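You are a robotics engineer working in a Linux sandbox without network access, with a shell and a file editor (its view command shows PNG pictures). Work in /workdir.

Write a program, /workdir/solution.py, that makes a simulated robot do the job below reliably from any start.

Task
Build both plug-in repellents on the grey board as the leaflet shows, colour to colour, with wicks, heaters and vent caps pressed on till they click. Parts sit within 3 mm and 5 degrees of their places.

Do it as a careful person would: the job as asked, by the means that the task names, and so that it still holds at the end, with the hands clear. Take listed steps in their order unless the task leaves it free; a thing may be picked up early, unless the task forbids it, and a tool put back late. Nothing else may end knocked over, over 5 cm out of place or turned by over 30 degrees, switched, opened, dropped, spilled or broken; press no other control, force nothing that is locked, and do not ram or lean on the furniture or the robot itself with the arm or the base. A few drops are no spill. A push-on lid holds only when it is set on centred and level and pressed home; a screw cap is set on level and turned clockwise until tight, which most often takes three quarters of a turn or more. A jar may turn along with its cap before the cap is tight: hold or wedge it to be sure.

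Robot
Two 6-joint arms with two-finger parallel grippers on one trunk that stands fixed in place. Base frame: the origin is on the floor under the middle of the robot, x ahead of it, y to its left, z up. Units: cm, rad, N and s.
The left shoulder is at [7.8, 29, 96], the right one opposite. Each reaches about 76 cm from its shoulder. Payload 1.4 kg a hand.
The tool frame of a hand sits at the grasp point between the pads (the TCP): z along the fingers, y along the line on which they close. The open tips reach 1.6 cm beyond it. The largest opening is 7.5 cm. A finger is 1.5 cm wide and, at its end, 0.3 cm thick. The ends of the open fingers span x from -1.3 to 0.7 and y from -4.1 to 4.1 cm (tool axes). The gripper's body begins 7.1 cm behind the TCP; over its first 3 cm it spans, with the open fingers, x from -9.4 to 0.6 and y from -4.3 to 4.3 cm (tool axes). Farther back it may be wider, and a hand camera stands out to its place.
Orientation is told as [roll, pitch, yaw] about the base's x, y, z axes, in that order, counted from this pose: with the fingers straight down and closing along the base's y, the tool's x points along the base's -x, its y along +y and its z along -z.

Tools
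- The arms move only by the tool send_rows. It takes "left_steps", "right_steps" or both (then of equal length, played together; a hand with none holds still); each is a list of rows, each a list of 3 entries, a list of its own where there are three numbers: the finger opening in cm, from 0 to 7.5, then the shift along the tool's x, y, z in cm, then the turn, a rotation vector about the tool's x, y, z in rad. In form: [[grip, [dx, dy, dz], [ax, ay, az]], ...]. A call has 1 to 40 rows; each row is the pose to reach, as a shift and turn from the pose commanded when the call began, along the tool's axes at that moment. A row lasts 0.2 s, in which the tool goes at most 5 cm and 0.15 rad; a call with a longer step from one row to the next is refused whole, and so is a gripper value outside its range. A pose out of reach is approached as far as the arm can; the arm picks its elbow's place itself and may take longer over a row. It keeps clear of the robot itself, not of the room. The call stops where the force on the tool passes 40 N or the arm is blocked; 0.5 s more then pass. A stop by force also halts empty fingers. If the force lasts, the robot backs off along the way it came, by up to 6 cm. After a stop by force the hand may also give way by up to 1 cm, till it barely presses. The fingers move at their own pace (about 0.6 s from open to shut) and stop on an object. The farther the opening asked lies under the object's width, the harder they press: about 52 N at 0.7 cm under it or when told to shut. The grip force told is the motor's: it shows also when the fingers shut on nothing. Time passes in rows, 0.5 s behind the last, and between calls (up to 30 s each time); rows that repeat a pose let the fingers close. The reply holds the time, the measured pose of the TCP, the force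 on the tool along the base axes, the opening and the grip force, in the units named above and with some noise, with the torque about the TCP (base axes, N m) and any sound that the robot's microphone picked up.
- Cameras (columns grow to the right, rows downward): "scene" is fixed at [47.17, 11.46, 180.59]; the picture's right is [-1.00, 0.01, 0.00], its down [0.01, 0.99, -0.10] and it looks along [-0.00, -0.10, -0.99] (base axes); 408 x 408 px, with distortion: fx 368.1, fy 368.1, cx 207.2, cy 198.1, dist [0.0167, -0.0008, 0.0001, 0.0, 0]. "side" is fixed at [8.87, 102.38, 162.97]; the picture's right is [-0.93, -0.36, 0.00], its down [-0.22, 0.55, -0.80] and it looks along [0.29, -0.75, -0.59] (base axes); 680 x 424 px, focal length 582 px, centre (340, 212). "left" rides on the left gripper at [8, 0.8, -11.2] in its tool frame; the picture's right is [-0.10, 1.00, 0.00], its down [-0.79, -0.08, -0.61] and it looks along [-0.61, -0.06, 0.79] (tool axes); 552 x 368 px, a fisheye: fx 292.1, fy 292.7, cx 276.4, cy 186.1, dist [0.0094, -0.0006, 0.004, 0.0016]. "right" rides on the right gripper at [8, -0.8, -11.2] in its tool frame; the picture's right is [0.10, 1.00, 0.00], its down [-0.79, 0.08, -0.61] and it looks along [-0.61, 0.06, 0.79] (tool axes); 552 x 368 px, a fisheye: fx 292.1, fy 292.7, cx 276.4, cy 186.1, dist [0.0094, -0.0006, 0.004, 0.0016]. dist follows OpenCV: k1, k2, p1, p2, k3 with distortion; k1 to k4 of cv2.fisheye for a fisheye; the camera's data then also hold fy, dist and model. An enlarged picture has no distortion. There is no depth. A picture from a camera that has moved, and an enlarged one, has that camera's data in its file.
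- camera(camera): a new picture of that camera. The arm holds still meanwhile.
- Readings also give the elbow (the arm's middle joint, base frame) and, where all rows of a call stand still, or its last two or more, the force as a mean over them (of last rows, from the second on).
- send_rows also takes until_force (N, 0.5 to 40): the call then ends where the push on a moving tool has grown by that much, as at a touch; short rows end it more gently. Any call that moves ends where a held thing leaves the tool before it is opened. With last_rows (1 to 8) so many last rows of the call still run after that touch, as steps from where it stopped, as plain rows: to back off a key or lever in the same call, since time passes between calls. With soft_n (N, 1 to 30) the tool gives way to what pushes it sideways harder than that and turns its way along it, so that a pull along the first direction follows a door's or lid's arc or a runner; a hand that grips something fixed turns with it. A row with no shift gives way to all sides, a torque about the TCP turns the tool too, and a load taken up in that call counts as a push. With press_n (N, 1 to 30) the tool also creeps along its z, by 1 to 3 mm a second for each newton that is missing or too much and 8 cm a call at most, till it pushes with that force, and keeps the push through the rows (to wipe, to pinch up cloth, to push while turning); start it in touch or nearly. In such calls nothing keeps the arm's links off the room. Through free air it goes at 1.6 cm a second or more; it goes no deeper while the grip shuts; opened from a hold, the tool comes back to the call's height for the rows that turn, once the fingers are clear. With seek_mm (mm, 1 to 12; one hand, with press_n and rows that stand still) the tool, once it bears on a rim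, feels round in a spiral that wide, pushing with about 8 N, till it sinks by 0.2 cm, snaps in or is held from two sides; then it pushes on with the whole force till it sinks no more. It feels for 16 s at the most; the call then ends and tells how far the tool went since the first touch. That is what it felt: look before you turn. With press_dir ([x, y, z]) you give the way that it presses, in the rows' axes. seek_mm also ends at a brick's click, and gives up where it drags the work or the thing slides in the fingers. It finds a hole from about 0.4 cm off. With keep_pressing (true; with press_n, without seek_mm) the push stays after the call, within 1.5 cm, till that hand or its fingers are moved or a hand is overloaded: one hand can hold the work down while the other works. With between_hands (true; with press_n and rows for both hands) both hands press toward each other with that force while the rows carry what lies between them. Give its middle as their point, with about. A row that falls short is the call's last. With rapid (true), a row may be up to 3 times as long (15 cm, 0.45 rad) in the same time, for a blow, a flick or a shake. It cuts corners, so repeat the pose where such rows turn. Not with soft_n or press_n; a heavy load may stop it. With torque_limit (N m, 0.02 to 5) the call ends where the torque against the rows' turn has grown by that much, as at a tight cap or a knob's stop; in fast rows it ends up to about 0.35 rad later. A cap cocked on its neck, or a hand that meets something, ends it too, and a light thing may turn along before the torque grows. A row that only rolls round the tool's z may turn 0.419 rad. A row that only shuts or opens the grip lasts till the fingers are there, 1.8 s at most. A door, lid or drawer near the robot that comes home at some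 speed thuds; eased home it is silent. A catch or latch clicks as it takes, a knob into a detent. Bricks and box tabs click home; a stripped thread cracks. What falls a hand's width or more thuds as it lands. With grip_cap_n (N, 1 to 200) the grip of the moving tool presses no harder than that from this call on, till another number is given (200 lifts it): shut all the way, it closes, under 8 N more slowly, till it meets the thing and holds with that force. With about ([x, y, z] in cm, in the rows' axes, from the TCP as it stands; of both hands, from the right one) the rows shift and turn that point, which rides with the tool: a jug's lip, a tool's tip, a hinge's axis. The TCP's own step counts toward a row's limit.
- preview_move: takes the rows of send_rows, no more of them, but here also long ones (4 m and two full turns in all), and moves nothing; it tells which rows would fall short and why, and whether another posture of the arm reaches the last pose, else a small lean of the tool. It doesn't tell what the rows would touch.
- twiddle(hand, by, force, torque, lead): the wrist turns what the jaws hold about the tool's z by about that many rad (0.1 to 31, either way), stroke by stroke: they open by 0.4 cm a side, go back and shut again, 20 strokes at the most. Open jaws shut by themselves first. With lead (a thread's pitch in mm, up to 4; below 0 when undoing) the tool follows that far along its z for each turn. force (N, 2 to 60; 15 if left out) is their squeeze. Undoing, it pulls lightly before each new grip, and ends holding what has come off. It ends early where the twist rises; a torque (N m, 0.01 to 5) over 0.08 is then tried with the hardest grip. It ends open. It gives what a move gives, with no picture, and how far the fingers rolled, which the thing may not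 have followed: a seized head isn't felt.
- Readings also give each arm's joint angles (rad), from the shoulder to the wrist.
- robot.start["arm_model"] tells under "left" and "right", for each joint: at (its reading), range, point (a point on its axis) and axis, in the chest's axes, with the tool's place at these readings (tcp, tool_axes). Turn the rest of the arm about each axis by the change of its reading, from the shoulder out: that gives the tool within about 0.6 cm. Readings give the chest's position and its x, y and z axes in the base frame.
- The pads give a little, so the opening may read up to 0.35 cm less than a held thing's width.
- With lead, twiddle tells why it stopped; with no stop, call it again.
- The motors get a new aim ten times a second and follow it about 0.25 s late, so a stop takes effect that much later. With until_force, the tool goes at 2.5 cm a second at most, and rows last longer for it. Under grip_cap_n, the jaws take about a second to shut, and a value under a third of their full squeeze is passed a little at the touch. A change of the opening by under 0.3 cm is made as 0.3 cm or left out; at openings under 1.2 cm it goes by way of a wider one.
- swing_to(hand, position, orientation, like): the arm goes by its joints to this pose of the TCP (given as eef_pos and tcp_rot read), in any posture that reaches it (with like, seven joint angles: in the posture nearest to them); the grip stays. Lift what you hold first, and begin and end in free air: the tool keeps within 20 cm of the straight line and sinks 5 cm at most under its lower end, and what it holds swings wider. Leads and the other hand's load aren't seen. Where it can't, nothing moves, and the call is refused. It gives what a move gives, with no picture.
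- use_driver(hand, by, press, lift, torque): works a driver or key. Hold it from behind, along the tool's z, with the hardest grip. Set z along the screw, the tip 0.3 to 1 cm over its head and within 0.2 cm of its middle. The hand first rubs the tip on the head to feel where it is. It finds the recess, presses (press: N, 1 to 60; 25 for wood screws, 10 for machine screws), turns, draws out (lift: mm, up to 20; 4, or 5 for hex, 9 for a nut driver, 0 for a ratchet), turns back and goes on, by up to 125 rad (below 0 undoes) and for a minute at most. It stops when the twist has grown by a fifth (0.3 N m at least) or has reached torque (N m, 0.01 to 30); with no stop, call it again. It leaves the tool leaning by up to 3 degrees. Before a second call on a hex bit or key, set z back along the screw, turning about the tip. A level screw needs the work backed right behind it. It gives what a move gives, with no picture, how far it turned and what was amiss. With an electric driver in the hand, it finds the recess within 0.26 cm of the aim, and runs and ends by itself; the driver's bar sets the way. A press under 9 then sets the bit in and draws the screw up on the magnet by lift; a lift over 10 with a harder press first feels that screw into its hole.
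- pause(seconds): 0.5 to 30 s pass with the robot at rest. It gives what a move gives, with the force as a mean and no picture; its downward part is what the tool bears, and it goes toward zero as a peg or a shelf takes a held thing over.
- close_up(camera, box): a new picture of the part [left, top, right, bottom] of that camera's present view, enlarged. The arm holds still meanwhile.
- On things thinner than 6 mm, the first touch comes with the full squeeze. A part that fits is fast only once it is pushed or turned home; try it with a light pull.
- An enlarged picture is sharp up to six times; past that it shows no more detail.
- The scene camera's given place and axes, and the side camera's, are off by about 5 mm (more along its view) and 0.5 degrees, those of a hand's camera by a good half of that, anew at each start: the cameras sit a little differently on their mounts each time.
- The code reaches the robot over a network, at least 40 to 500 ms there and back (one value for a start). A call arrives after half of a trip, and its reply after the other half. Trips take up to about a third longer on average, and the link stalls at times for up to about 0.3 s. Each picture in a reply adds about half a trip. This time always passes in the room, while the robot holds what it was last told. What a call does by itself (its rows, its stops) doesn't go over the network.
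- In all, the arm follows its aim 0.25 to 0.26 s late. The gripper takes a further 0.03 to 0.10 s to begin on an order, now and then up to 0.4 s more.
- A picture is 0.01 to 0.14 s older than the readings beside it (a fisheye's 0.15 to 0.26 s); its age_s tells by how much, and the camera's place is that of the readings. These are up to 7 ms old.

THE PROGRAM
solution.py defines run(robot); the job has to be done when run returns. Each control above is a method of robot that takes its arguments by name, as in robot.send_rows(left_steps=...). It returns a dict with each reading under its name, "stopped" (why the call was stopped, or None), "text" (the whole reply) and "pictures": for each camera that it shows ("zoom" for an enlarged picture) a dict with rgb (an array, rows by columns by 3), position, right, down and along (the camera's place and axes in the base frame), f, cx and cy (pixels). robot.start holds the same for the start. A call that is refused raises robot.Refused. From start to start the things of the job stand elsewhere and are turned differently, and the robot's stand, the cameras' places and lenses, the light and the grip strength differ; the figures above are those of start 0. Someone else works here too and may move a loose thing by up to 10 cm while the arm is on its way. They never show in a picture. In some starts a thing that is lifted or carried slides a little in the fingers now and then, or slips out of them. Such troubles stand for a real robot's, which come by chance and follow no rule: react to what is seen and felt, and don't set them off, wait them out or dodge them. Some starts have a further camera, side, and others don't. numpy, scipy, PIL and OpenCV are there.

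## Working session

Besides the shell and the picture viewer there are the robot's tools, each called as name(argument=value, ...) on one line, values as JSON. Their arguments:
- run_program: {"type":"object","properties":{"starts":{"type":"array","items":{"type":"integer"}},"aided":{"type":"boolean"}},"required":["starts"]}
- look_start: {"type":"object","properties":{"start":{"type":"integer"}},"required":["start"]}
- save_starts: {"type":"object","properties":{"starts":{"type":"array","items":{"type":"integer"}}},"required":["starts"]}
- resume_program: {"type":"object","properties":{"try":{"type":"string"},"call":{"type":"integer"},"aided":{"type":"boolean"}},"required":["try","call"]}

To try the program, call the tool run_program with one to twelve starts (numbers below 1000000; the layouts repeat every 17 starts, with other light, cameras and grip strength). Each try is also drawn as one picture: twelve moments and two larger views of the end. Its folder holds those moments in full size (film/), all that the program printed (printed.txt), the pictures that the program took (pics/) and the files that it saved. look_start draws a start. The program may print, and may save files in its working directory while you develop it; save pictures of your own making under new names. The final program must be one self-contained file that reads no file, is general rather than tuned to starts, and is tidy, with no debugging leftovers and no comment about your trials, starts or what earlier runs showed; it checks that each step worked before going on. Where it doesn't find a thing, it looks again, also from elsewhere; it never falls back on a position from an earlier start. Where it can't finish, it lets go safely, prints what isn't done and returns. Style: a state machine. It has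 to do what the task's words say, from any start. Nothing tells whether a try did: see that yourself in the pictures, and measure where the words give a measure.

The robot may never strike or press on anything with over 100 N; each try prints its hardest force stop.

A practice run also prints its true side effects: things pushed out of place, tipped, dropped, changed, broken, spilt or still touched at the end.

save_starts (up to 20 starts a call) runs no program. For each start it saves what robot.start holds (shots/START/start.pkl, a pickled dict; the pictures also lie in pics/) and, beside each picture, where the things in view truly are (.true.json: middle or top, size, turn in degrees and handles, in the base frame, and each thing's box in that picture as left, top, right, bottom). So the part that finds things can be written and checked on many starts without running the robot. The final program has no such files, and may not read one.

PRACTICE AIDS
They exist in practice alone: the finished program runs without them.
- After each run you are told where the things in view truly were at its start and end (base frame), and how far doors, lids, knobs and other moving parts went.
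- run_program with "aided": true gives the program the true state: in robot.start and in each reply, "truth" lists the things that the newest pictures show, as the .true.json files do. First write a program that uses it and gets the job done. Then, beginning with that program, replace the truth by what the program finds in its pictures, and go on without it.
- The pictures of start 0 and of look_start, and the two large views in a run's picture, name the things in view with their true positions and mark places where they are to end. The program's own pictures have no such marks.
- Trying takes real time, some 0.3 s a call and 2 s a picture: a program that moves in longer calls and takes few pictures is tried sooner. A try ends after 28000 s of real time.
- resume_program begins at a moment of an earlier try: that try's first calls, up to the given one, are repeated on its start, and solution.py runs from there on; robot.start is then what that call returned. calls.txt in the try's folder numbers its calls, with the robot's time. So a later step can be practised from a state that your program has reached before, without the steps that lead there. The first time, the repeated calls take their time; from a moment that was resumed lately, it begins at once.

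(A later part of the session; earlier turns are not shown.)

```bash
cd /workdir && cat runs/010_start1/notes.txt | cut -c1-260
```

```text
[0 0s] state survey
[2 11s] state choose
[2 11s] choose ('bottle', 'orange') [42.08 55.78 76.7 ] [np.float64(0.3), np.float64(0.3), np.float64(0.3), np.float64(0.3)]
[2 11s] state fetch
[3 33s] mount True [-0.37 -0.13  0.24]
[3 33s]   pic 1
[3 33s] sight bottle 0.08 [ 2.41 -1.25 -0.55] [-3.4  -4.78 -4.53]
[3 33s] state recover
[4 36s] state survey
[5 40s] state choose
[5 40s] choose ('bottle', 'orange') [35.64 20.71 76.7 ] [np.float64(0.3), np.float64(0.3), np.float64(0.3), np.float64(0.3)]
[5 40s] state fetch
[6 48s]   pic 2
[6 48s] sight bottle 0.74 [ 1.5  -1.3  -0.03] [ 0.65 -0.16 -1.17]
[7 50s]   pic 3
[7 50s] sight bottle 0.67 [-0.05 -0.14  0.03] [ 0.1   0.04 -0.02]
[10 56s] down None [-0.   -0.07  0.01] [-0.2  0.2  0.4]
[11 58s] gripped 3.42 26.6 [ 0.05 -0.04 -0.03]
[12 60s] state carry
[13 62s] carried 3.42
[13 62s] state insert
[13 62s]   pic 4
[13 62s] sight board 0.92 [ 0.24  0.17 -0.12] [0.06 0.02 0.74]
[13 62s]   pic 5
[13 62s] held 0.57 [-0.22 -0.03  0.54] [-1.77  1.07 -4.88] y [-0.   -0.01]
[13 62s] align [ 0.24 -0.19  6.47] [0.59 0.32 0.  ] 0.36
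[16 67s]   pic 6
[16 67s] sight board 0.88 [ 0.01 -0.07 -0.04] [ 0.07 -0.01  0.02]
[16 67s]   pic 7
[16 67s] held 0.62 [0. 0. 0.] [ 0.03  0.11 -0.01] y [-0.   -0.01]
[16 67s] align [-0.09  0.06  1.83] [-0.29  0.03 -0.  ] 0.12
[17 70s] lowered stopped in row 6 (left hand): the force on the tool changed by as much as was asked; the commanded pose now lies on the row's line, as far along as the tool got [ 0.15 -0.08  0.64] [-1.1 -0.6  1.3] 
[17 70s]   pic 8
[17 70s] sight board 0.88 [-0.   -0.02  0.02] [ 0.    0.04 -0.  ]
[17 70s]   pic 9
[17 70s] held 0.6 [ 0.01 -0.   -0.01] [-0.15  0.5   0.05] y [-0. -0.]
[17 70s] at [-0.05  0.08  0.65]
[19 74s] state verify
[19 74s]   pic 10
[19 74s] sight board 0.85 [0.02 0.01 0.09] [ 0.01 -0.15 -0.01]
[19 74s]   pic 11
[19 74s] verify 0.7 [-0.09  0.09  0.08] [-0.1   0.34 -0.  ]
[19 74s] state choose
[19 74s] choose ('bottle', 'blue') [49.12 58.17 76.7 ] [np.float64(0.3)]
[19 74s] state fetch
[20 78s]   pic 12
[20 78s] sight bottle 0.74 [-0.63  0.09  0.16] [0.76 1.12 0.55]
[23 84s] down None [ 0.03 -0.04 -0.05] [-0.6 -0.5  0.4]
[24 86s] gripped 3.34 27.6 [ 0.07  0.04 -0.09]
[25 88s] state carry
[26 92s] carried 3.34
[26 92s] state insert
[26 92s]   pic 13
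[26 92s] sight board 0.85 [ 0.77 -0.07 -0.08] [-0.75 -1.58 -0.25]
[26 92s]   pic 14
[26 92s] held 0.6 [-0.28 -0.03  0.49] [2.13 0.9  4.71] y [ 0.   -0.03]
[26 92s] align [-0.53 -0.12  6.49] [-0.38  2.33  0.  ] 0.54
[29 97s]   pic 15
[29 97s] sight board 0.81 [ 0.02 -0.09  0.02] [0.01 0.1  0.04]
[29 97s]   pic 16
[29 97s] held 0.65 [-0.01  0.    0.02] [-0.39  0.09  0.1 ] y [-0.   -0.01]
[29 97s] align [-0.13  0.18  1.71] [ 0.22  0.3  -0.  ] 0.22
[31 100s]   pic 17
[31 100s] sight board 0.83 [-0.01 -0.15  0.07] [-0.05 -0.1  -0.17]
[31 100s]   pic 18
[31 100s] held 0.62 [ 0.    0.   -0.01] [ 0.07 -0.01 -0.03] y [-0.   -0.01]
[31 100s] align [0.07 0.05 1.79] [-0.04 -0.09  0.  ] 0.09
[32 103s] lowered None [0.03 0.01 0.12] [-1.8  1.7 -0.5] 
[32 103s]   pic 19
[32 103s] sight board 0.81 [-0.02  0.02 -0.08] [0.07 0.06 0.1 ]
[32 103s]   pic 20
[32 103s] held 0.63 [-0.01  0.    0.05] [-0.1   0.53  0.03] y [-0.   -0.01]
[32 103s] at [-0.06  0.09  0.15]
[34 107s] state verify
[34 107s]   pic 21
[34 107s] sight board 0.82 [ 0.02 -0.01  0.1 ] [-0.17 -0.04 -0.11]
[34 107s]   pic 22
[34 107s] verify 0.68 [-0.09 -0.12  0.06] [ 0.01  0.14 -0.  ]
[34 107s] state choose
[34 107s] choose ('wick', 'orange') [36.54 31.26 75.15] [np.float64(2.3), np.float64(5.5), np.float64(3.1), np.float64(5.2)]
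[34 107s] state fetch
[35 112s]   pic 23
[35 112s] sight wick 0.91 [-0.28  0.32 -0.18] [0.59 0.81 0.42]
[38 117s] down None [ 0.    0.04 -0.  ] [-0.3 -0.4 -0.2]
[39 119s] gripped 2.2 27.3 [0.07 0.08 0.04]
[40 121s] state carry
[41 124s] carried 2.2
[41 124s] state insert
[41 124s]   pic 24
[41 124s] sight board 0.88 [-0.39 -0.1  -0.16] [-0.01  0.46 -0.25]
[41 124s]   pic 25
[41 124s] held 0.83 [-0.06  0.01  0.03] [ 0.08 -0.82  0.09] y [ 0.   -0.01]
[41 124s] align [-1.64 -5.2   5.96] [ 0.66 29.9   0.  ] 5.63
[43 127s]   pic 26
[43 127s] sight board 0.91 [0.01 0.   0.06] [ 0.11 -0.05  0.02]
[43 127s]   pic 27
[43 127s] held 0.83 [-0.01 -0.01  0.01] [ 0.05 -0.03  0.06] y [ 0.   -0.02]
[43 127s] align [-1.44 -5.18  5.71] [ 0.94 29.27 -0.  ] 5.68
[45 130s]   pic 28
[45 130s] sight board 0.92 [-0.02  0.   -0.03] [-0.01  0.02 -0.  ]
[45 130s]   pic 29
[45 130s] held 0.83 [ 0.    0.01 -0.  ] [-0.07 -0.05 -0.08] y [ 0.   -0.01]
[45 130s] align [-1.29 -5.17  5.65] [ 1.24 28.59  0.  ] 5.74
[47 132s]   pic 30
[47 132s] sight board 0.92 [ 0.02 -0.05  0.08] [-0.   -0.03 -0.07]
[47 132s]   pic 31
[47 132s] held 0.84 [-0. -0. -0.] [-0.01 -0.02 -0.01] y [ 0.   -0.01]
[47 132s] align [-1.06 -5.22  5.38] [ 0.98 27.83  0.  ] 5.81
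[49 135s]   pic 32
[49 135s] sight board 0.92 [-0.01  0.   -0.02] [-0.    0.02  0.02]
[49 135s]   pic 33
[49 135s] held 0.84 [ 0.  0. -0.] [-0.04 -0.01 -0.04] y [ 0. -0.]
[49 135s] align [-0.88 -5.17  5.32] [ 1.21 27.04 -0.  ] 5.83
[51 138s]   pic 34
[51 138s] sight board 0.93 [-0.03 -0.02 -0.08] [ 0.02  0.07 -0.02]
[51 138s]   pic 35
[51 138s] held 0.86 [ 0.01 -0.   -0.02] [0.02 0.02 0.02] y [ 0. -0.]
[51 138s] align [-0.92 -4.95  5.45] [ 2.09 26.62  0.  ] 5.69
[54 144s] lowered None [-0.09 -0.07  1.39] [-0.6 -0.2  0.7] 
[54 144s]   pic 36
[54 144s] sight board 0.92 [-0.02 -0.03  0.04] [-0.02 -0.05 -0.04]
[54 144s]   pic 37
[54 144s] held 0.89 [-0.    0.01  0.01] [-0.11  0.06 -0.13] y [-0.    0.02]
[54 144s] at [-3.68 -3.38  1.24]
[56 148s] state press
[57 151s]   pic 38
[57 151s] sight board 0.88 [ 0.6  -0.15  0.13] [-0.38 -0.92  0.32]
[57 151s]   pic 39
[57 151s] to press 0.3 [-0.03 -0.61 -1.76] [-2.48 -1.38  0.06]
[59 155s]   pic 40
[59 155s] sight board 0.86 [0.05 0.16 0.04] [-0.06  0.03  0.22]
[59 155s]   pic 41
[59 155s] to press 0.3 [-0.09 -0.27 -1.46] [-3.02 -1.23  0.07]
[63 162s] touch None [-0.02  0.01 -0.37] [0.1 0.3 0.4]
[64 164s] push 10 [-0.06  0.03 -0.63] [0.   0.04 0.04] [-0.05 -0.32  9.95] None ["left joints allow a turn about the tool's z of: [2.094, -2.094]"]
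[65 167s] push 18 [-0.08  0.05 -0.75] [0.   0.04 0.04] [-0.64  0.08 16.89] None ["left joints allow a turn about the tool's z of: [2.094, -2.094]"]
[66 169s] push 25 [-0.12  0.06 -0.89] [-0.02 -0.07  0.04] [-1.89  0.16 23.82] None ["left joints allow a turn about the tool's z of: [2.094, -2.094]"]
[67 172s] push 30 [-0.25  0.09 -1.24] [-0.    0.34  0.02] [-3.35  0.38 28.18] None ["left joints allow a turn about the tool's z of: [2.094, -2.094]"]
[69 174s] state verify
[69 174s]   pic 42
[69 174s] sight board 0.85 [ 0.01  0.   -0.  ] [ 0.05 -0.02  0.04]
[69 174s]   pic 43
[69 174s] verify 0.26 [ 0.11 -0.67 -1.7 ] [-2.88 -1.48  0.  ]
[69 174s] state choose
[69 174s] choose ('wick', 'blue') [ 52.76 -24.18  75.15] [np.float64(5.2)]
[69 174s] state fetch
[71 187s] mount True [-0.15  0.   -0.02]
[71 187s]   pic 44
[71 187s] sight wick 0.92 [ 1.68 -1.45 -0.02] [-4.81 -3.66 -0.34]
[72 190s]   pic 45
[72 190s] sight wick 0.92 [ 0.09 -0.08  0.12] [-0.53 -0.42 -0.02]
[75 195s] down None [ 0.02 -0.06  0.03] [-1.  -0.1  0.6]
[76 197s] gripped 2.2 27.1 [ 0.03 -0.07 -0.09]
[77 199s] state carry
[78 203s] carried 2.2
[78 203s] state set_down
[78 203s]   pic 46
[78 203s] held 0.51 [ 0.32 -0.05  0.09] [ 0.01 -1.57 -0.01] y [-0.    0.03]
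[80 207s] set down stopped in row 9 (right hand): the force on the tool changed by as much as was asked; the commanded pose now lies on the row's line, as far along as the tool got [ 0.1  -0.19 -0.24] [ 0.1 -0.1  1.2]
[82 211s] state choose
[82 211s] choose ('wick', 'blue') [ 39.64 -33.18  75.15] [np.float64(0.6)]
[82 211s] state fetch
[83 213s]   pic 47
[83 213s] sight wick 0.92 [0.01 0.76 0.58] [ 6.96  2.49 -0.88]
[84 215s]   pic 48
[84 215s] sight wick 0.89 [ 0.01 -0.02  0.07] [ 0.12  0.07 -0.06]
[87 220s] down None [-0.1   0.02 -0.09] [1.3 0.  0.4]
[88 222s] gripped 2.2 26.7 [ 0.01 -0.04 -0.11]
[89 224s] state carry
[90 230s] carried 2.2
[90 230s] state insert
[90 230s]   pic 49
[90 230s] sight board 0.72 [-0.29 -0.54 -0.05] [-0.61  2.03 -0.06]
[90 230s]   pic 50
[90 230s] held 0.7 [-0.04 -0.01  0.06] [ 0.37 -0.87 -0.74] y [ 0.01 -0.04]
[90 230s] align [0.38 0.39 6.68] [-1.78 -3.07  0.  ] 0.61
[93 234s]   pic 51
[93 234s] sight board 0.73 [ 0.04 -0.02 -0.01] [ 0.02  0.06 -0.07]
[93 234s]   pic 52
[93 234s] held 0.8 [-0.01 -0.   -0.  ] [-0.05  0.11  0.11] y [ 0.01 -0.04]
[93 234s] align [-0.03  0.01  5.39] [ 0.2  -0.01 -0.  ] 0.04
[94 238s] lowered None [0.04 0.07 1.23] [ 0.4 -0.7 -0.2] 
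[94 238s]   pic 53
[94 238s] sight board 0.62 [-0.03  0.03  0.04] [-0.03 -0.22  0.09]
[94 238s]   pic 54
[94 238s] held 0.7 [ 0.    0.01 -0.01] [-0.19 -0.17  0.19] y [ 0.01 -0.01]
[94 238s] at [-0.06 -0.    1.18]
[96 242s] state press
[98 256s]   pic 55
[98 256s] sight board 0.88 [ 0.12  0.02 -0.02] [-0.43 -0.07  0.07]
[98 256s]   pic 56
[98 256s] to press 0.87 [-0.07 -0.01  0.27] [ 0.14  0.11 -0.  ]
[100 259s]   pic 57
[100 259s] sight board 0.87 [ 0.03 -0.04  0.05] [-0.07 -0.09 -0.01]
[100 259s]   pic 58
[100 259s] to press 0.89 [-0.06 -0.01  0.29] [ 0.   -0.01 -0.  ]
[104 265s] touch stopped in row 5 (left hand): the force on the tool changed by as much as was asked; the commanded pose now lies on the row's line, as far along as the tool got [-0.05 -0.08 -0.07] [-0.5 -0.1  3.4]
[105 268s] push 10 [-0.03 -0.09 -0.21] [-0.33 -0.47  0.05] [ 1.04 -0.27  9.01] None ["left joints allow a turn about the tool's z of: [2.094, -1.92]", 'stops so far: 1, the hardest at 40 N']
[106 270s] push 18 [-0.06 -0.11 -0.39] [-0.46 -0.49  0.02] [-0.13 -0.23 16.36] None ["left joints allow a turn about the tool's z of: [2.094, -1.92]", 'stops so far: 1, the hardest at 40 N']
[107 273s]   SOUND ['heard: snap'] ['stopped', 'text', 'clock', 'heard', 'stops so far', 'pictures']
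[107 273s] push 25 [-0.11 -0.03 -0.65] [-0.46 -0.49  0.02] [-1.94  0.89 22.96] None ["left joints allow a turn about the tool's z of: [2.094, -1.92]", 'heard: snap', 'stops so far: 1, the hardest at 40 N']
[108 275s] push 30 [-0.29  0.04 -0.99] [-0.29 -0.36  0.04] [-3.25  1.31 28.23] None ["left joints allow a turn about the tool's z of: [2.094, -1.92]", 'stops so far: 1, the hardest at 40 N']
[110 278s] state verify
[110 278s]   pic 59
[110 278s] sight board 0.85 [ 0.04 -0.02  0.04] [ 0.06 -0.06 -0.05]
[110 278s]   pic 60
[110 278s] verify 0.9 [ 0.07 -0.07  0.19] [ 0.03 -0.07  0.  ]
[110 278s] state choose
[110 278s] choose ('heater', 'orange') [54.14 34.7  79.7 ] [np.float64(0.6), np.float64(1.4)]
[110 278s] state fetch
[111 282s]   pic 61
[111 282s] sight heater 0.93 [-0.32  0.08 -0.09] [ 0.59  0.38 -0.28]
[114 287s] down None [ 0.17 -0.01  0.12] [-0.1  0.   0.4]
[116 291s] gripped 3.53 28.3 [ 0.05  0.08 -0.06]
[117 293s] state carry
[118 295s] carried 3.53
[118 295s] state insert
[118 295s]   pic 62
[118 295s] sight board 0.89 [ 0.21 -0.06  0.03] [-0.21 -0.19  0.18]
[118 295s]   pic 63
[118 295s] held 0.79 [0.06 0.08 0.08] [-0.55  0.34 -0.98] y [-0.   -0.03]
[118 295s] align [-0.09 -0.25  4.5 ] [-0.49  0.49  0.52] 0.31
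[121 299s]   pic 64
[121 299s] sight board 0.84 [-0.    0.08 -0.08] [-0.1   0.07  0.07]
[121 299s]   pic 65
[121 299s] held 0.81 [-0.  0.  0.] [-0.01 -0.03 -0.07] y [-0.   -0.03]
[121 299s] align [ 0.08 -0.02  2.82] [ 0.13 -0.19  0.04] 0.09
[122 303s] lowered stopped in row 9 (left hand): the force on the tool changed by as much as was asked; the commanded pose now lies on the row's line, as far along as the tool got [0.05 0.05 0.11] [-0.9  1.1  3.1] 
[122 303s]   pic 66
[122 303s] sight board 0.79 [ 0.02 -0.03 -0.03] [0.03 0.03 0.  ]
[122 303s]   pic 67
[122 303s] held 0.83 [-0.  0. -0.] [-0.04  0.01 -0.01] y [-0.   -0.03]
[122 303s] at [-0.02  0.03  0.13]
[123 306s] push 10 [-0.02  0.05 -0.04] [ 0.11 -0.32  0.06] [-0.77 -0.09  9.2 ] None ["left joints allow a turn about the tool's z of: [2.269, -1.92]", 'stops so far: 1, the hardest at 40 N']
[124 309s] push 18 [-0.03  0.04 -0.22] [ 0.1  -0.44  0.06] [-3.49  0.15 16.73] None ["left joints allow a turn about the tool's z of: [2.269, -1.92]", 'stops so far: 1, the hardest at 40 N']
[125 311s]   SOUND ['heard: snap'] ['stopped', 'text', 'clock', 'heard', 'stops so far', 'pictures']
[125 311s] push 25 [-0.06  0.1  -0.44] [ 0.1  -0.43  0.18] [-5.96  0.9  23.2 ] None ["left joints allow a turn about the tool's z of: [2.269, -1.92]", 'heard: snap', 'stops so far: 1, the hardest at 40 N']
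[126 314s] push 30 [-0.14  0.13 -0.73] [ 0.22 -0.33  0.22] [-7.79  0.9  28.34] None ["left joints allow a turn about the tool's z of: [2.269, -1.92]", 'stops so far: 1, the hardest at 40 N']
[128 316s] state press
[129 318s]   pic 68
[129 318s] sight board 0.87 [-0.26  0.09 -0.02] [ 0.02  0.1  -0.24]
[129 318s]   pic 69
[129 318s] to press 0.87 [-0.05 -0.01  0.07] [-0.17 -0.02 -0.64]
[131 322s]   pic 70
[131 322s] sight board 0.9 [ 0.12 -0.01  0.12] [ 0.01 -0.14 -0.01]
[131 322s]   pic 71
[131 322s] to press 0.89 [-0.05 -0.    0.07] [-0.07  0.01 -0.55]
[134 327s] touch stopped in row 6 (left hand): the force on the tool changed by as much as was asked; the commanded pose now lies on the row's line, as far along as the tool got [ 0.08 -0.02  0.13] [ 2.7 -0.6  1.5]
[135 329s] push 10 [ 0.03 -0.03 -0.06] [-0.2  -0.46 -0.1 ] [ 1.2  -0.36  8.82] None ["left joints allow a turn about the tool's z of: [2.094, -2.094]", 'stops so far: 2, the hardest at 40 N']
[136 332s] push 18 [ 0.01 -0.01 -0.24] [-0.2  -0.46 -0.04] [-0.84 -0.03 16.08] None ["left joints allow a turn about the tool's z of: [2.094, -2.094]", 'stops so far: 2, the hardest at 40 N']
[137 334s] push 25 [-0.03 -0.01 -0.4 ] [-0.18 -0.69  0.03] [-1.75  0.1  23.6 ] None ["left joints allow a turn about the tool's z of: [2.094, -2.094]", 'stops so far: 2, the hardest at 40 N']
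[138 336s] push 30 [-0.2   0.08 -0.77] [-0.17 -0.35 -0.05] [-2.97  0.39 27.85] None ["left joints allow a turn about the tool's z of: [2.094, -2.094]", 'stops so far: 2, the hardest at 40 N']
[140 340s] state verify
[140 340s]   pic 72
[140 340s] sight board 0.9 [ 0.03 -0.   -0.07] [0.11 0.05 0.06]
[140 340s]   pic 73
[140 340s] verify 0.9 [-0.06  0.    0.07] [-0.04  0.04 -0.52]
[140 340s] state choose
[140 340s] choose ('heater', 'blue') [54.72 -1.1  79.7 ] [np.float64(1.4)]
[140 340s] state fetch
[141 343s]   pic 74
[141 343s] sight heater 0.86 [ 0.23 -0.31  0.36] [-0.85 -0.36  0.26]
[144 349s] down None [ 0.05 -0.06 -0.14] [-1.2  1.5  0.6]
[145 351s] gripped 3.53 29.1 [ 0.11 -0.13 -0.13]
[146 353s] state carry
[147 355s] carried 3.53
[147 355s] state insert
[147 355s]   pic 75
[147 355s] sight board 0.93 [-0.03  0.05 -0.18] [ 0.13 -0.28  0.55]
[147 355s]   pic 76
[147 355s] held 0.75 [-0.01 -0.12 -0.  ] [ 0.12  0.14 -0.09] y [-0.    0.05]
[147 355s] align [ 0.07 -0.24  4.64] [-0.81 -0.26  0.11] 0.28
[149 358s]   pic 77
[149 358s] sight board 0.84 [-0.    0.11 -0.11] [0.08 0.03 0.18]
[149 358s]   pic 78
[149 358s] held 0.74 [ 0.   -0.    0.01] [-0.    0.03  0.01] y [-0.    0.04]
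[149 358s] align [0.08 0.08 3.03] [ 0.27 -0.39 -0.35] 0.16
[151 361s]   pic 79
[151 361s] sight board 0.81 [ 0.   -0.07  0.04] [ 0.11 -0.11  0.04]
[151 361s]   pic 80
[151 361s] held 0.75 [-0.  0.  0.] [-0.02  0.    0.03] y [-0.    0.05]
[151 361s] align [-0.13  0.01  2.82] [-0.32  0.24 -0.04] 0.14
[152 365s] lowered None [ 0.02 -0.08  0.03] [-2.1  0.2  5.1] 
[152 365s]   pic 81
[152 365s] sight board 0.79 [-0.03  0.04 -0.08] [-0.02  0.42 -0.06]
[152 365s]   pic 82
[152 365s] held 0.81 [ 0.01  0.   -0.01] [-0.01  0.1   0.01] y [-0.    0.05]
[152 365s] at [-0.02  0.03  0.09]
[153 368s] push 10 [ 0.04 -0.08  0.05] [ 0.   -0.86  0.26] [-6.43  1.05 10.2 ] None ["left joints allow a turn about the tool's z of: [2.443, -1.745]", 'stops so far: 2, the hardest at 40 N']
[154 370s] push 18 [ 0.03 -0.06 -0.09] [ 0.07 -0.98  0.11] [-11.02   2.12  17.51] None ["left joints allow a turn about the tool's z of: [2.443, -1.745]", 'stops so far: 2, the hardest at 40 N']
[155 373s]   SOUND ['heard: snap'] ['stopped', 'text', 'clock', 'heard', 'stops so far', 'pictures']
[155 373s] push 25 [ 0.02 -0.04 -0.35] [ 0.27 -1.05  0.2 ] [-15.61   3.8   23.66] None ["left joints allow a turn about the tool's z of: [2.443, -1.745]", 'heard: snap', 'stops so far: 2, the hardest at 40 N']
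[156 375s] push 30 [-0.08 -0.02 -0.82] [ 0.49 -0.66  0.17] [-20.42   5.67  28.52] None ["left joints allow a turn about the tool's z of: [2.443, -1.745]", 'stops so far: 2, the hardest at 40 N']
[158 378s] state press
[159 381s]   pic 83
[159 381s] sight board 0.89 [-0.13 -0.16  0.1 ] [ 0.15  0.2  -0.93]
[159 381s]   pic 84
[159 381s] to press 0.91 [-0.02 -0.    0.06] [-0.3  -0.2  -0.85]
[161 384s]   pic 85
[161 384s] sight board 0.88 [-0.05 -0.01 -0.02] [ 0.03  0.1  -0.03]
[161 384s]   pic 86
[161 384s] to press 0.93 [-0.01 -0.01  0.05] [-0.29 -0.16 -0.92]
[165 391s] touch stopped in row 5 (left hand): the force on the tool changed by as much as was asked; the commanded pose now lies on the row's line, as far along as the tool got [ 0.07 -0.04  0.41] [-3.4  1.5 -0.5]
[166 393s] push 10 [0.08 0.   0.04] [-0.07 -0.43 -0.01] [-0.14  0.23  9.18] None ["left joints allow a turn about the tool's z of: [1.396, -0.524]", 'stops so far: 3, the hardest at 40 N']
[167 396s] push 18 [ 0.03  0.02 -0.15] [-0.09 -0.51  0.01] [-2.11  1.2  15.95] None ["left joints allow a turn about the tool's z of: [1.396, -2.793]", 'stops so far: 3, the hardest at 40 N']
[168 398s] push 25 [-0.03  0.05 -0.32] [-0.14 -0.66  0.05] [-3.75  2.16 23.85] None ["left joints allow a turn about the tool's z of: [1.396, -2.793]", 'stops so far: 3, the hardest at 40 N']
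[169 401s] push 30 [-0.16  0.08 -0.8 ] [-0.18 -0.37  0.02] [-4.58  2.53 28.21] None ["left joints allow a turn about the tool's z of: [1.396, -2.793]", 'stops so far: 3, the hardest at 40 N']
[171 404s] state verify
[171 404s]   pic 87
[171 404s] sight board 0.84 [ 0.03 -0.04 -0.01] [-0.02  0.08  0.11]
[171 404s]   pic 88
[171 404s] verify 0.94 [-0.01 -0.    0.03] [-0.31 -0.21 -1.18]
[171 404s] state choose
[171 404s] choose ('cap', 'orange') [49.96 44.53 74.85] [np.float64(0.3), np.float64(0.4)]
[171 404s] state fetch
[172 409s]   pic 89
[172 409s] sight cap 0.88 [-0.37  0.45 -0.12] [0.82 0.76 0.73]
[175 414s] down None [ 0.    0.04 -0.01] [-0.5  1.1 -0.5]
[176 416s] gripped 4.1 27.3 [ 0.04  0.04 -0.02]
[177 418s] state carry
[178 421s] carried 4.1
[178 421s] state insert
[178 421s]   pic 90
[178 421s] sight board 0.86 [ 0.4  -0.17  0.12] [-0.27 -1.06 -0.07]
[178 421s]   pic 91
[178 421s] held 0.85 [-0.04  0.02 -0.  ] [-0.19 -0.26  0.04] y [-0.  0.]
[178 421s] align [-0.22  0.11  3.48] [ 0.3   0.86 -0.  ] 0.24
[181 426s]   pic 92
[181 426s] sight board 0.79 [ 0.04  0.1  -0.06] [-0.13  0.23  0.13]
[181 426s]   pic 93
[181 426s] held 0.79 [-0.  0.  0.] [-0.07  0.05  0.01] y [-0.    0.01]
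[181 426s] align [-0.01 -0.08  1.34] [-0.02 -0.27  0.  ] 0.08
[182 428s] lowered stopped in row 4 (left hand): the force on the tool changed by as much as was asked; the commanded pose now lies on the row's line, as far along as the tool got [-0.   -0.02  0.9 ] [-1.3  0.6  0.1] 
[182 428s]   pic 94
[182 428s] sight board 0.77 [-0.01 -0.01  0.01] [-0.08 -0.02 -0.02]
[182 428s]   pic 95
[182 428s] held 0.79 [-0.    0.   -0.01] [ 0.12  0.03 -0.02] y [-0.  0.]
[182 428s] at [ 0.07 -0.03  0.94]
[183 432s] push 10 [ 0.06 -0.01  0.03] [ 0.33  0.09 -0.04] [0.27 0.06 7.78] None ["left joints allow a turn about the tool's z of: [2.443, -1.745]", 'stops so far: 3, the hardest at 40 N']
[184 434s]   SOUND ['heard: snap'] ['stopped', 'text', 'clock', 'heard', 'stops so far', 'pictures']
[184 434s] push 18 [ 0.02  0.04 -0.2 ] [ 0.35 -0.07  0.08] [ 0.11  0.3  16.54] None ["left joints allow a turn about the tool's z of: [2.443, -1.745]", 'heard: snap', 'stops so far: 3, the hardest at 40 N']
[185 436s] push 25 [-0.02  0.03 -0.34] [ 0.25 -0.15  0.06] [-0.93  0.14 23.24] None ["left joints allow a turn about the tool's z of: [2.443, -1.745]", 'stops so far: 3, the hardest at 40 N']
[186 439s] push 30 [-0.23  0.1  -0.72] [0.32 0.21 0.08] [-2.37  0.41 27.92] None ["left joints allow a turn about the tool's z of: [2.443, -1.745]", 'stops so far: 3, the hardest at 40 N']
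[188 442s] state press
[189 444s]   pic 96
[189 444s] sight board 0.84 [-0.09 -0.25  0.03] [-0.05  0.   -0.24]
[189 444s]   pic 97
[189 444s] to press 0.82 [0.02 0.06 0.06] [-0.09  0.32  0.  ]
[191 447s]   pic 98
[191 447s] sight board 0.8 [ 0.05 -0.01  0.01] [-0.    0.   -0.01]
[191 447s]   pic 99
[191 447s] to press 0.84 [0.01 0.05 0.06] [-0.09  0.26 -0.  ]
[195 454s] touch stopped in row 6 (left hand): the force on the tool changed by as much as was asked; the commanded pose now lies on the row's line, as far along as the tool got [0.08 0.09 0.09] [-1.   0.2 -0.1]
[196 456s] push 10 [ 0.07  0.03 -0.12] [-0.05 -0.31 -0.13] [ 0.02 -0.1   9.69] None ["left joints allow a turn about the tool's z of: [2.094, -2.094]", 'stops so far: 3, the hardest at 40 N']
[197 459s] push 18 [ 0.02  0.05 -0.27] [-0.09 -0.53 -0.02] [-0.07  0.02 17.02] None ["left joints allow a turn about the tool's z of: [2.094, -2.094]", 'stops so far: 3, the hardest at 40 N']
[198 461s] push 25 [ 0.03  0.08 -0.39] [-0.11 -0.65 -0.01] [-2.04  0.5  23.55] None ["left joints allow a turn about the tool's z of: [2.094, -2.094]", 'stops so far: 3, the hardest at 40 N']
[199 464s] push 30 [-0.19  0.18 -0.86] [ 0.02 -0.2  -0.01] [-3.07  0.25 27.99] None ["left joints allow a turn about the tool's z of: [2.094, -2.094]", 'stops so far: 3, the hardest at 40 N']
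[201 467s] state verify
[201 467s]   pic 100
[201 467s] sight board 0.74 [0.1  0.32 0.02] [ 0.05 -0.15  0.35]
[201 467s]   pic 101
[201 467s] verify 0.85 [0.02 0.05 0.07] [ 0.06  0.3  -0.  ]
[201 467s] state choose
[201 467s] choose ('cap', 'blue') [37.18  9.38 74.85] [np.float64(0.4)]
[201 467s] state fetch
[202 471s]   pic 102
[202 471s] sight cap 0.76 [ 0.09 -0.42  0.11] [-0.58  0.28 -0.03]
[203 473s]   pic 103
[203 473s] sight cap 0.73 [-0.11 -0.18  0.02] [-0.02  0.07 -0.37]
[206 478s] down None [-0.06 -0.03  0.02] [0.5 0.3 0.2]
[207 480s] gripped 4.07 27.3 [ 0.   -0.02 -0.03]
[208 482s] state carry
[209 484s] carried 4.07
[209 484s] state insert
[209 484s]   pic 104
[209 484s] sight board 0.82 [0.09 0.32 0.01] [ 0.28  0.   -0.22]
[209 484s]   pic 105
[209 484s] held 0.78 [ 0.02 -0.   -0.01] [ 0.02  0.07 -0.  ] y [0. 0.]
[209 484s] align [ 0.18 -0.19  3.91] [ 0.18 -0.2   0.  ] 0.26
[212 489s]   pic 106
[212 489s] sight board 0.87 [ 0.03 -0.03  0.05] [-0.08 -0.1   0.05]
[212 489s]   pic 107
[212 489s] held 0.81 [0. 0. 0.] [-0.1  -0.02  0.02] y [-0.  0.]
[212 489s] align [ 0.04 -0.02  1.12] [0.06 0.07 0.  ] 0.05
[213 492s] lowered stopped in row 5 (left hand): the force on the tool changed by as much as was asked; the commanded pose now lies on the row's line, as far along as the tool got [-0.04  0.08  0.13] [ 0.1 -1.4  2.1] 
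[213 492s]   pic 108
[213 492s] sight board 0.89 [ 0.    0.07 -0.04] [0.09 0.04 0.03]
[213 492s]   pic 109
[213 492s] held 0.81 [ 0.01  0.   -0.02] [ 0.22  0.12 -0.04] y [0.   0.01]
[213 492s] at [-0.01  0.03  0.2 ]
[214 495s] push 10 [-0.1   0.01  0.01] [-0.15 -0.41 -0.07] [ 1.37 -0.73  9.1 ] None ["left joints allow a turn about the tool's z of: [1.047, -3.142]", 'stops so far: 3, the hardest at 40 N']
[215 497s] push 18 [-0.1   0.02 -0.18] [-0.24 -0.59 -0.03] [ 0.16 -0.21 16.33] None ["left joints allow a turn about the tool's z of: [1.047, -3.142]", 'stops so far: 3, the hardest at 40 N']
[216 500s]   SOUND ['heard: snap'] ['stopped', 'text', 'clock', 'heard', 'stops so far', 'pictures']
[216 500s] push 25 [-0.19  0.12 -0.46] [-0.24 -0.59 -0.03] [-0.39  0.11 22.78] None ["left joints allow a turn about the tool's z of: [1.047, -3.142]", 'heard: snap', 'stops so far: 3, the hardest at 40 N']
[217 502s] push 30 [-0.32  0.17 -0.84] [-0.06 -0.28  0.03] [-1.81  0.88 27.71] None ["left joints allow a turn about the tool's z of: [1.047, -3.142]", 'stops so far: 3, the hardest at 40 N']
[219 505s] state press
[220 508s]   pic 110
[220 508s] sight board 0.91 [ 0.1   0.2  -0.05] [-0.02 -0.43  0.13]
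[220 508s]   pic 111
[220 508s] to press 0.82 [ 0.04 -0.    0.05] [-0.01  0.31 -0.01]
[222 511s]   pic 112
[222 511s] sight board 0.83 [ 0.02 -0.05  0.02] [-0.08  0.02 -0.02]
[222 511s]   pic 113
[222 511s] to press 0.85 [ 0.04 -0.01  0.04] [-0.02  0.3  -0.  ]
[226 518s] touch stopped in row 5 (left hand): the force on the tool changed by as much as was asked; the commanded pose now lies on the row's line, as far along as the tool got [0.02 0.01 0.13] [-1.6  0.   0.3]
[227 520s] push 10 [-0.01  0.03 -0.09] [-0.11 -0.18  0.22] [ 0.9  -0.31  9.48] None ["left joints allow a turn about the tool's z of: [2.094, -1.92]", 'stops so far: 4, the hardest at 40 N']
[228 523s] push 18 [-0.05  0.06 -0.26] [-0.21 -0.45  0.33] [ 0.07 -0.24 16.49] None ["left joints allow a turn about the tool's z of: [2.094, -1.92]", 'stops so far: 4, the hardest at 40 N']
[229 525s] push 25 [-0.06  0.1  -0.43] [-0.24 -0.56  0.34] [-2.17  0.78 23.33] None ["left joints allow a turn about the tool's z of: [2.094, -1.92]", 'stops so far: 4, the hardest at 40 N']
[230 528s] push 30 [-0.24  0.13 -0.83] [-0.19 -0.4   0.33] [-2.99  1.05 27.78] None ["left joints allow a turn about the tool's z of: [2.094, -1.92]", 'stops so far: 4, the hardest at 40 N']
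[232 531s] state verify
[232 531s]   pic 114
[232 531s] sight board 0.81 [0.03 0.04 0.01] [ 0.25 -0.04  0.08]
[232 531s]   pic 115
[232 531s] verify 0.81 [0.04 0.01 0.04] [0.02 0.11 0.  ]
[232 531s] state choose
[232 531s] state finish
```

View /workdir/runs/010_start1/film.png

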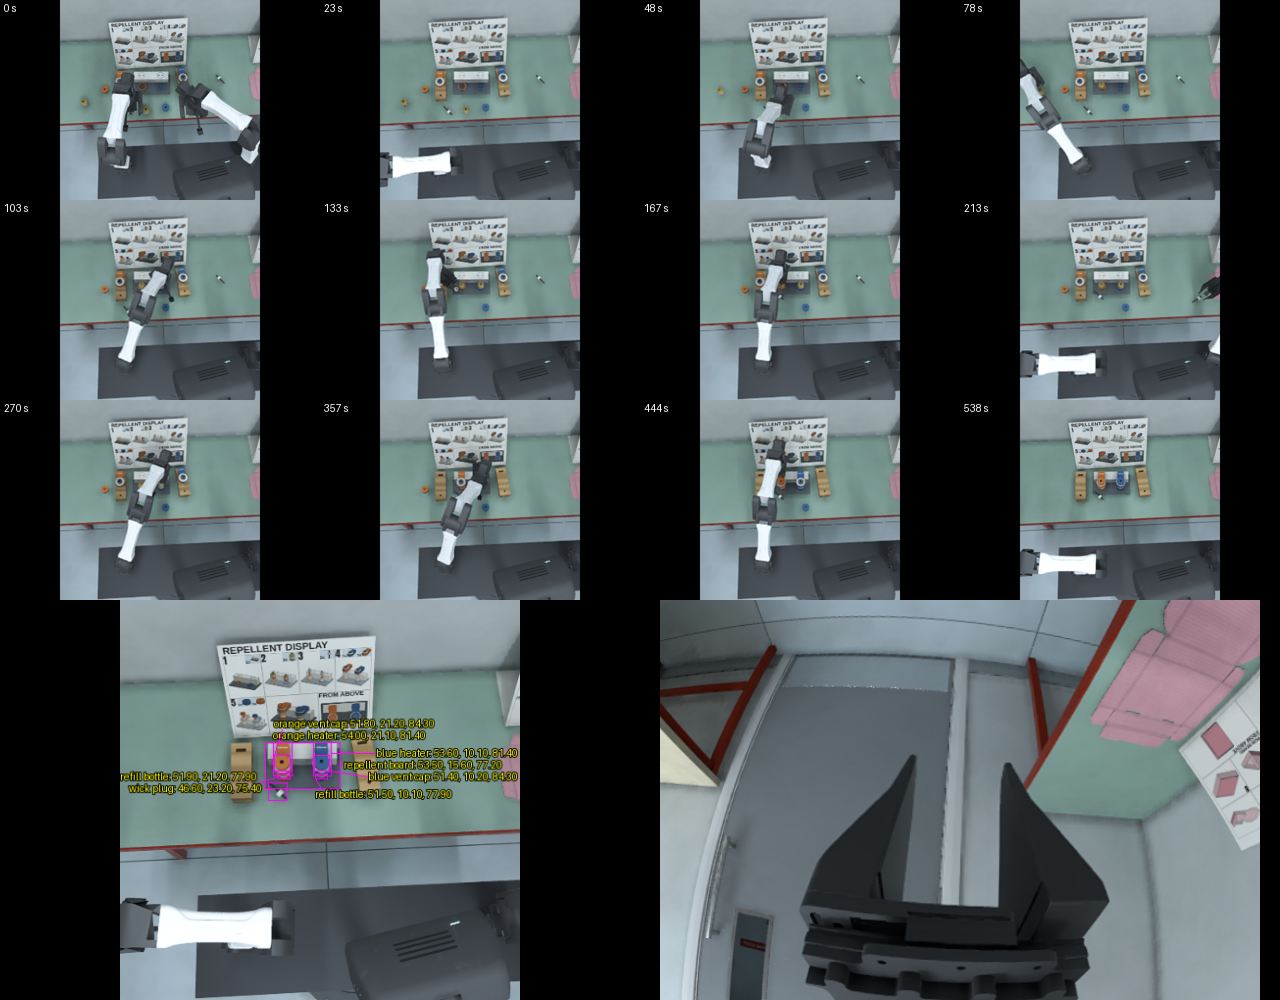

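```bash
cd /workdir && grep -v " pic " runs/010_start2/notes.txt | sed 's/stopped in row.*got/STOP/; s/\["\(left\|right\) joints allow[^"]*"//' | cut -c1-170 | sed -n '30,200p'; sed -n 1,3p runs/010_start1/calls.txt | cut -c1-300; grep -n "stop" runs/010_start1/calls.txt | cut -c1-200 | head
```

```text
[18 66s] sight bottle 0.7 [-0.03  0.25  0.08] [-0.02  0.    0.52]
[21 71s] down None [-0.02  0.04 -0.06] [-1.2  0.2  0.6]
[22 72s] gripped 3.39 28.7 [ 0.03  0.03 -0.08]
[23 74s] state carry
[24 77s] carried 3.39
[24 77s] state insert
[24 77s] sight board 0.85 [ 0.41 -1.14 -0.1 ] [-1.35 -0.5  -1.  ]
[24 77s] held 0.63 [-0.19  0.07  0.47] [-0.33  1.13  0.15] y [-0.    0.04]
[24 77s] align [-0.03  0.89  6.56] [2.17 1.41 0.  ] 0.9
[27 82s] sight board 0.83 [-0.15  0.19  0.02] [-0.03  0.1   0.29]
[27 82s] held 0.67 [ 0.02 -0.01 -0.03] [ 0.21  0.06 -0.08] y [0.   0.03]
[27 82s] align [ 0.14 -0.23  1.82] [-0.27 -0.29  0.  ] 0.27
[29 84s] sight board 0.82 [0.01 0.04 0.05] [ 0.01 -0.04  0.01]
[29 84s] held 0.69 [ 0.01 -0.   -0.02] [ 0.04 -0.06 -0.01] y [0.   0.02]
[29 84s] align [-0.05 -0.1   1.66] [-0.05  0.19  0.  ] 0.11
[30 86s] lowered None [ 0.03  0.07 -0.09] [0.7 0.6 0. ] 
[30 86s] sight board 0.81 [-0.03 -0.03 -0.05] [-0.02  0.06 -0.05]
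[30 86s] held 0.6 [0.   0.   0.03] [-0.    0.68  0.  ] y [0.   0.02]
[30 86s] at [ 0.03  0.03 -0.1 ]
[32 90s] state verify
[32 90s] sight board 0.78 [0.01 0.05 0.09] [ 0.07 -0.15  0.05]
[32 90s] verify 0.72 [-0.22 -0.01  0.1 ] [ 0.07  0.31 -0.  ]
[32 90s] state choose
[32 90s] choose ('wick', 'blue') [ 44.51 -26.01  75.15] [np.float64(5.0), np.float64(1.7), np.float64(5.2), np.float64(2.0)]
[32 90s] state fetch
[33 94s] sight wick 0.95 [-0.31  0.75  0.3 ] [ 2.19  0.99 -0.22]
[36 99s] down None [0.   0.   0.22] [-0.9  0.7  0.2]
[38 102s] gripped 2.22 30.4 [ 0.05 -0.03 -0.15]
[39 104s] state carry
[40 106s] carried 2.22
[40 106s] state set_down
[40 106s] held 0.81 [ 0.01 -0.03 -0.12] [-0.    0.2   0.02] y [-0.    0.01]
[42 110s] set down STOP [-0.05 -0.11  0.07] [ 0.9 -0.3  1.4]
[44 113s] state choose
[44 113s] choose ('wick', 'blue') [ 29.45 -40.63  75.15] [np.float64(0.6), np.float64(1.7), np.float64(0.8), np.float64(2.0)]
[44 113s] state fetch
[45 115s] sight wick 0.83 [-0.25  0.73  0.4 ] [ 2.53 -0.31 -0.3 ]
[48 120s] down None [-0.03  0.02  0.05] [0.6 0.3 3.4]
[49 122s] gripped 2.22 27.1 [-0.01 -0.04  0.02]
[50 124s] state carry
[51 128s] carried 2.22
[51 128s] state insert
[51 128s] sight board 0.63 [ 1.22 -1.78 -1.73] [-4.53 -0.59  0.47]
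[51 128s] held 0.74 [-0.02  0.02  0.03] [-0.6  -0.28  1.2 ] y [-0.02  0.1 ]
[51 128s] align [-0.97  1.8   8.31] [ 6.64 -0.66  0.  ] 2.05
[53 130s] sight board 0.8 [-0.02 -0.01  0.06] [ 0.1  -0.05  0.06]
[53 130s] held 0.77 [ 0.   -0.   -0.01] [-0.01 -0.1   0.02] y [-0.02  0.09]
[53 130s] align [0.02 0.   6.44] [-0.25  0.29  0.  ] 0.07
[55 133s] sight board 0.79 [-0.03  0.05  0.02] [ 0.05 -0.02  0.03]
[55 133s] held 0.75 [-0.03  0.    0.05] [-0.01 -0.2   0.02] y [-0.02  0.1 ]
[55 133s] align [ 0.12 -0.02  5.4 ] [ 0.   -0.25  0.  ] 0.12
[56 136s] lowered None [-0.05 -0.08  1.18] [0.  0.  0.8] 
[56 136s] sight board 0.69 [ 0.05  0.02 -0.02] [ 0.12 -0.34  0.26]
[56 136s] held 0.63 [-0.2   0.02  0.24] [-0.09 -1.83  0.01] y [-0.02  0.12]
[56 136s] at [-0.    0.4   1.31]
[58 140s] state press
[59 143s] sight board 0.86 [-0.72 -0.27  0.68] [-0.54  1.03 -1.02]
[59 143s] to press 0.89 [-0.23  0.17  0.85] [ 4.28  3.07 -0.38]
[61 146s] sight board 0.89 [-0.04  0.06  0.08] [ 0.04 -0.06 -0.03]
[61 146s] to press 0.89 [-0.22  0.18  0.86] [ 4.37  2.94 -0.4 ]
[65 152s] touch STOP [-0.01  0.01  0.15] [-1.2 -0.2  0.5]
[66 154s] push 10 [-0.01  0.01 -0.05] [ 0.26 -0.   -0.03] [-0.05  0.2   9.47] None ]
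[67 156s] push 18 [-0.01  0.03 -0.18] [ 0.51 -0.31 -0.03] [-0.06 -0.19 17.19] None ]
[68 159s] push 25 [-0.03  0.04 -0.33] [ 0.69 -0.61 -0.03] [-0.88 -1.07 23.72] None ]
[69 161s] push 30 [-0.15 -0.06 -0.78] [ 0.56 -0.28 -0.01] [-1.86 -1.95 28.02] None ]
[71 164s] state verify
[71 164s] sight board 0.87 [-0.14  0.18  0.02] [0.09 0.01 0.22]
[71 164s] verify 0.86 [-0.02  0.09  0.26] [ 0.04  0.25 -0.  ]
[71 164s] state choose
[71 164s] choose ('wick', 'orange') [29.72 -8.54 75.15] [np.float64(1.7)]
[71 164s] state fetch
[73 178s] sight wick 0.81 [-0.15 -0.3   0.2 ] [-0.4   0.46 -0.01]
[76 182s] down None [-0.07 -0.07  0.07] [ 0.2 -0.3  0.3]
[77 184s] gripped 2.18 29.9 [-0.08 -0.04  0.04]
[78 186s] state carry
[79 190s] carried 2.18
[79 190s] state insert
[79 190s] sight board 0.84 [-0.34  0.27 -0.5 ] [ 0.46  0.38 -1.  ]
[79 190s] held 0.73 [-0.16 -0.05  0.21] [-0.13 -0.49 -0.19] y [-0.    0.01]
[79 190s] align [1.88 6.25 4.88] [ 0.03 37.38  0.  ] 8.85
[81 192s] sight board 0.84 [0.11 0.07 0.16] [-0.11 -0.28  0.04]
[81 192s] held 0.72 [-0.02  0.    0.02] [-0.02 -0.03 -0.03] y [-0.    0.01]
[81 192s] align [2.14 6.25 4.63] [-0.07 36.72 -0.  ] 8.99
[83 194s] sight board 0.85 [ 0.    0.03 -0.  ] [0.04 0.03 0.06]
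[83 194s] held 0.7 [ 0. -0.  0.] [0.02 0.03 0.03] y [-0.    0.01]
[83 194s] align [2.16 6.29 4.62] [ 0.12 36.7   0.  ] 9.01
[85 197s] sight board 0.83 [ 0.02  0.04 -0.01] [-0.03  0.02  0.07]
[85 197s] held 0.72 [ 0.01 -0.   -0.02] [-0.   -0.01 -0.  ] y [-0.    0.01]
[85 197s] align [2.34 6.19 4.56] [ 0.16 36.31  0.  ] 9.05
[87 199s] sight board 0.86 [-0.01  0.05 -0.04] [0.13 0.01 0.03]
[87 199s] held 0.72 [-0.01  0.    0.01] [-0.01 -0.13 -0.02] y [-0.    0.01]
[87 199s] align [2.32 6.12 4.56] [ 0.25 36.2   0.  ] 8.97
[89 201s] sight board 0.83 [ 0.02 -0.04  0.03] [ 0.02 -0.09  0.03]
[89 201s] held 0.72 [-0.   -0.    0.01] [0.01 0.1  0.01] y [-0.    0.01]
[89 201s] align [2.57 6.01 4.36] [ 0.25 35.64  0.  ] 9.03
[92 206s] lowered None [0.02 0.02 1.38] [-1.4  0.7  0.3] 
[92 206s] sight board 0.81 [-0.06 -0.01 -0.09] [-0.04 -0.16 -0.17]
[92 206s] held 0.73 [ 0.01 -0.   -0.  ] [0.02 0.11 0.03] y [-0.  0.]
[92 206s] at [ 4.54 -4.62  1.54]
[94 209s] state press
[95 211s] sight board 0.83 [ 0.47 -0.07  0.25] [ 0.08 -0.43  0.88]
[95 211s] to press 0.3 [ 0.37 -0.3  -1.72] [-0.66 -2.82 -0.01]
[97 214s] sight board 0.85 [-0.07 -0.2  -0.02] [ 0.07  0.01 -0.24]
[97 214s] to press 0.2 [ 0.49 -0.01 -0.05] [-0.51 -1.49 -5.17]
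[101 221s] touch None [-0.06  0.07 -0.36] [0.7 0.2 0.5]
[102 223s] push 10 [-0.12  0.05 -0.5 ] [0.11 0.2  0.15] [-0.79  0.31  9.92] None ]
[103 226s] push 18 [-0.1   0.09 -0.61] [0.16 0.17 0.16] [-0.88  0.29 18.06] None ]
[104 228s] push 25 [-0.13  0.08 -0.69] [0.1  0.07 0.16] [-1.21  1.02 23.9 ] None ]
[105 230s] push 30 [-0.21  0.21 -1.03] [0.36 0.51 0.15] [-2.24  1.41 28.06] None ]
[107 233s] state verify
[107 233s] sight board 0.83 [-0.04 -0.02  0.05] [-0.16  0.02 -0.01]
[107 233s] verify 0.26 [ 0.63 -0.71 -1.46] [-1.03 -3.21  0.  ]
[107 233s] state choose
[107 233s] choose ('heater', 'orange') [45.4  27.07 79.7 ] [np.float64(0.4), np.float64(0.6)]
[107 233s] state fetch
[108 236s] sight heater 0.82 [-0.15  0.52 -0.17] [ 0.86  0.65 -0.48]
[111 241s] down None [0.08 0.05 0.02] [0.3 0.3 1.2]
[112 242s] gripped 3.55 30.0 [0.05 0.14 0.01]
[113 244s] state carry
[114 246s] carried 3.55
[114 246s] state insert
[114 246s] sight board 0.89 [ 0.21 -0.19  0.12] [-0.46 -0.51  0.09]
[114 246s] held 0.82 [ 0.06  0.12 -0.01] [-0.11 -0.22 -0.57] y [ 0.01 -0.05]
[114 246s] align [-0.23 -0.25  4.73] [-0.07  0.54 -0.05] 0.35
[117 250s] sight board 0.86 [ 0.01 -0.01  0.01] [-0.09  0.01  0.01]
[117 250s] held 0.81 [-0.    0.01  0.  ] [-0.08  0.04 -0.3 ] y [ 0.   -0.05]
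[117 250s] align [-0.05  0.04  2.92] [0.03 0.22 0.26] 0.1
[118 254s] lowered STOP [-0.05 -0.05  0.17] [-0.5  0.4 -0.2] 
[118 254s] sight board 0.85 [-0.   -0.03  0.03] [-0.05 -0.06 -0.05]
[118 254s] held 0.9 [-0.01 -0.01 -0.01] [ 0.05 -0.13  0.11] y [ 0.01 -0.05]
[118 254s] at [-0.04  0.02  0.18]
[119 256s] push 10 [-0.07 -0.04  0.  ] [-0.07 -0.06 -0.03] [ 0.89 -0.64  9.16] None ]
[120 259s] push 18 [-0.06  0.02 -0.12] [-0.18 -0.17  0.07] [ 0.49 -0.19 16.05] None ]
[121 261s]   SOUND ['heard: snap'] ['stopped', 'text', 'clock', 'heard', 'pictures']
[121 261s] push 25 [-0.1   0.02 -0.38] [-0.18 -0.05  0.07] [-0.98  0.26 22.36] None , 'heard: snap']
[122 263s] push 30 [-0.28  0.1  -0.65] [-0.06  0.35  0.08] [-1.19  0.51 28.02] None ]
[124 266s] state press
[125 268s] sight board 0.9 [-0.04 -0.23  0.11] [-0.12 -0.11 -0.05]
[125 268s] to press 0.85 [-0.02  0.01  0.03] [-0.23 -0.08 -0.44]
[127 271s] sight board 0.86 [ 0.01 -0.01 -0.06] [-0.03  0.02  0.04]
[127 271s] to press 0.86 [-0.02  0.01  0.05] [-0.22  0.03 -0.43]
[131 276s] touch STOP [ 0.01 -0.02  0.26] [-1.1  0.3 -0.4]
[132 278s] push 10 [ 0.   -0.01  0.06] [-0.26 -0.32  0.1 ] [-0.87  0.36  9.15] None , 'stops so far: 1, the hardest at 40 N']
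[133 281s] push 18 [-0.05  0.01 -0.02] [-0.26 -0.32  0.1 ] [-0.69  0.31 17.57] None , 'stops so far: 1, the hardest at 40 N']
[134 283s] push 25 [-0.09 -0.   -0.14] [-0.32 -0.42  0.1 ] [-1.82  1.1  24.07] None , 'stops so far: 1, the hardest at 40 N']
[135 285s] push 30 [-0.22  0.12 -0.52] [-0.1   0.05  0.14] [-2.74  1.74 27.92] None , 'stops so far: 1, the hardest at 40 N']
[137 288s] state verify
[137 288s] sight board 0.83 [ 0.02 -0.04  0.06] [-0.09 -0.02 -0.01]
[137 288s] verify 0.86 [-0.02  0.01  0.04] [-0.2  -0.02 -0.47]
[137 288s] state choose
[137 288s] choose ('heater', 'blue') [ 46.09 -17.31  79.7 ] [np.float64(0.6)]
[137 288s] state fetch
[139 300s] sight heater 0.9 [ 0.19  0.02 -0.18] [0.63 0.02 0.04]
[142 305s] down None [-0.01 -0.   -0.06] [-0.9 -0.8  1. ]
[143 307s] gripped 3.55 28.3 [-0.05  0.06 -0.1 ]
[144 308s] state carry
[145 311s] carried 3.55
[145 311s] state insert
[145 311s] sight board 0.84 [ 0.12 -0.17  0.03] [-0.54 -0.38 -0.2 ]
[145 311s] held 0.88 [ 0.11  0.1  -0.04] [-0.01 -0.02 -0.08] y [0.   0.05]
[145 311s] align [-0.28 -0.08  4.82] [-0.29  1.23  0.34] 0.36
[148 314s] sight board 0.83 [-0.08  0.09  0.  ] [ 0.19 -0.12  0.19]
[148 314s] held 0.92 [-0.   -0.03  0.  ] [ 0.22 -0.06  0.76] y [0.   0.05]
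[148 314s] align [0.1  0.03 2.65] [-0.19 -0.44 -1.11] 0.24
[150 317s] sight board 0.86 [-0.09 -0.    0.04] [0.09 0.07 0.09]
[150 317s] held 0.92 [0. 0. 0.] [-0.04  0.01 -0.15] y [0.   0.04]
[150 317s] align [-0.01  0.06  2.8 ] [-0.02  0.01  0.01] 0.06
[151 320s] lowered None [-0.04  0.04  0.17] [ 1.1 -0.2  1.1] 
[151 320s] sight board 0.84 [ 0.01  0.01 -0.09] [0.06 0.   0.02]
[151 320s] held 0.89 [-0.   -0.01  0.  ] [0.05 0.02 0.32] y [0.   0.05]
[151 320s] at [-0.02  0.02  0.19]
1 4.7 s send_rows
2 11.3 s send_rows
3 11.7 s camera
```

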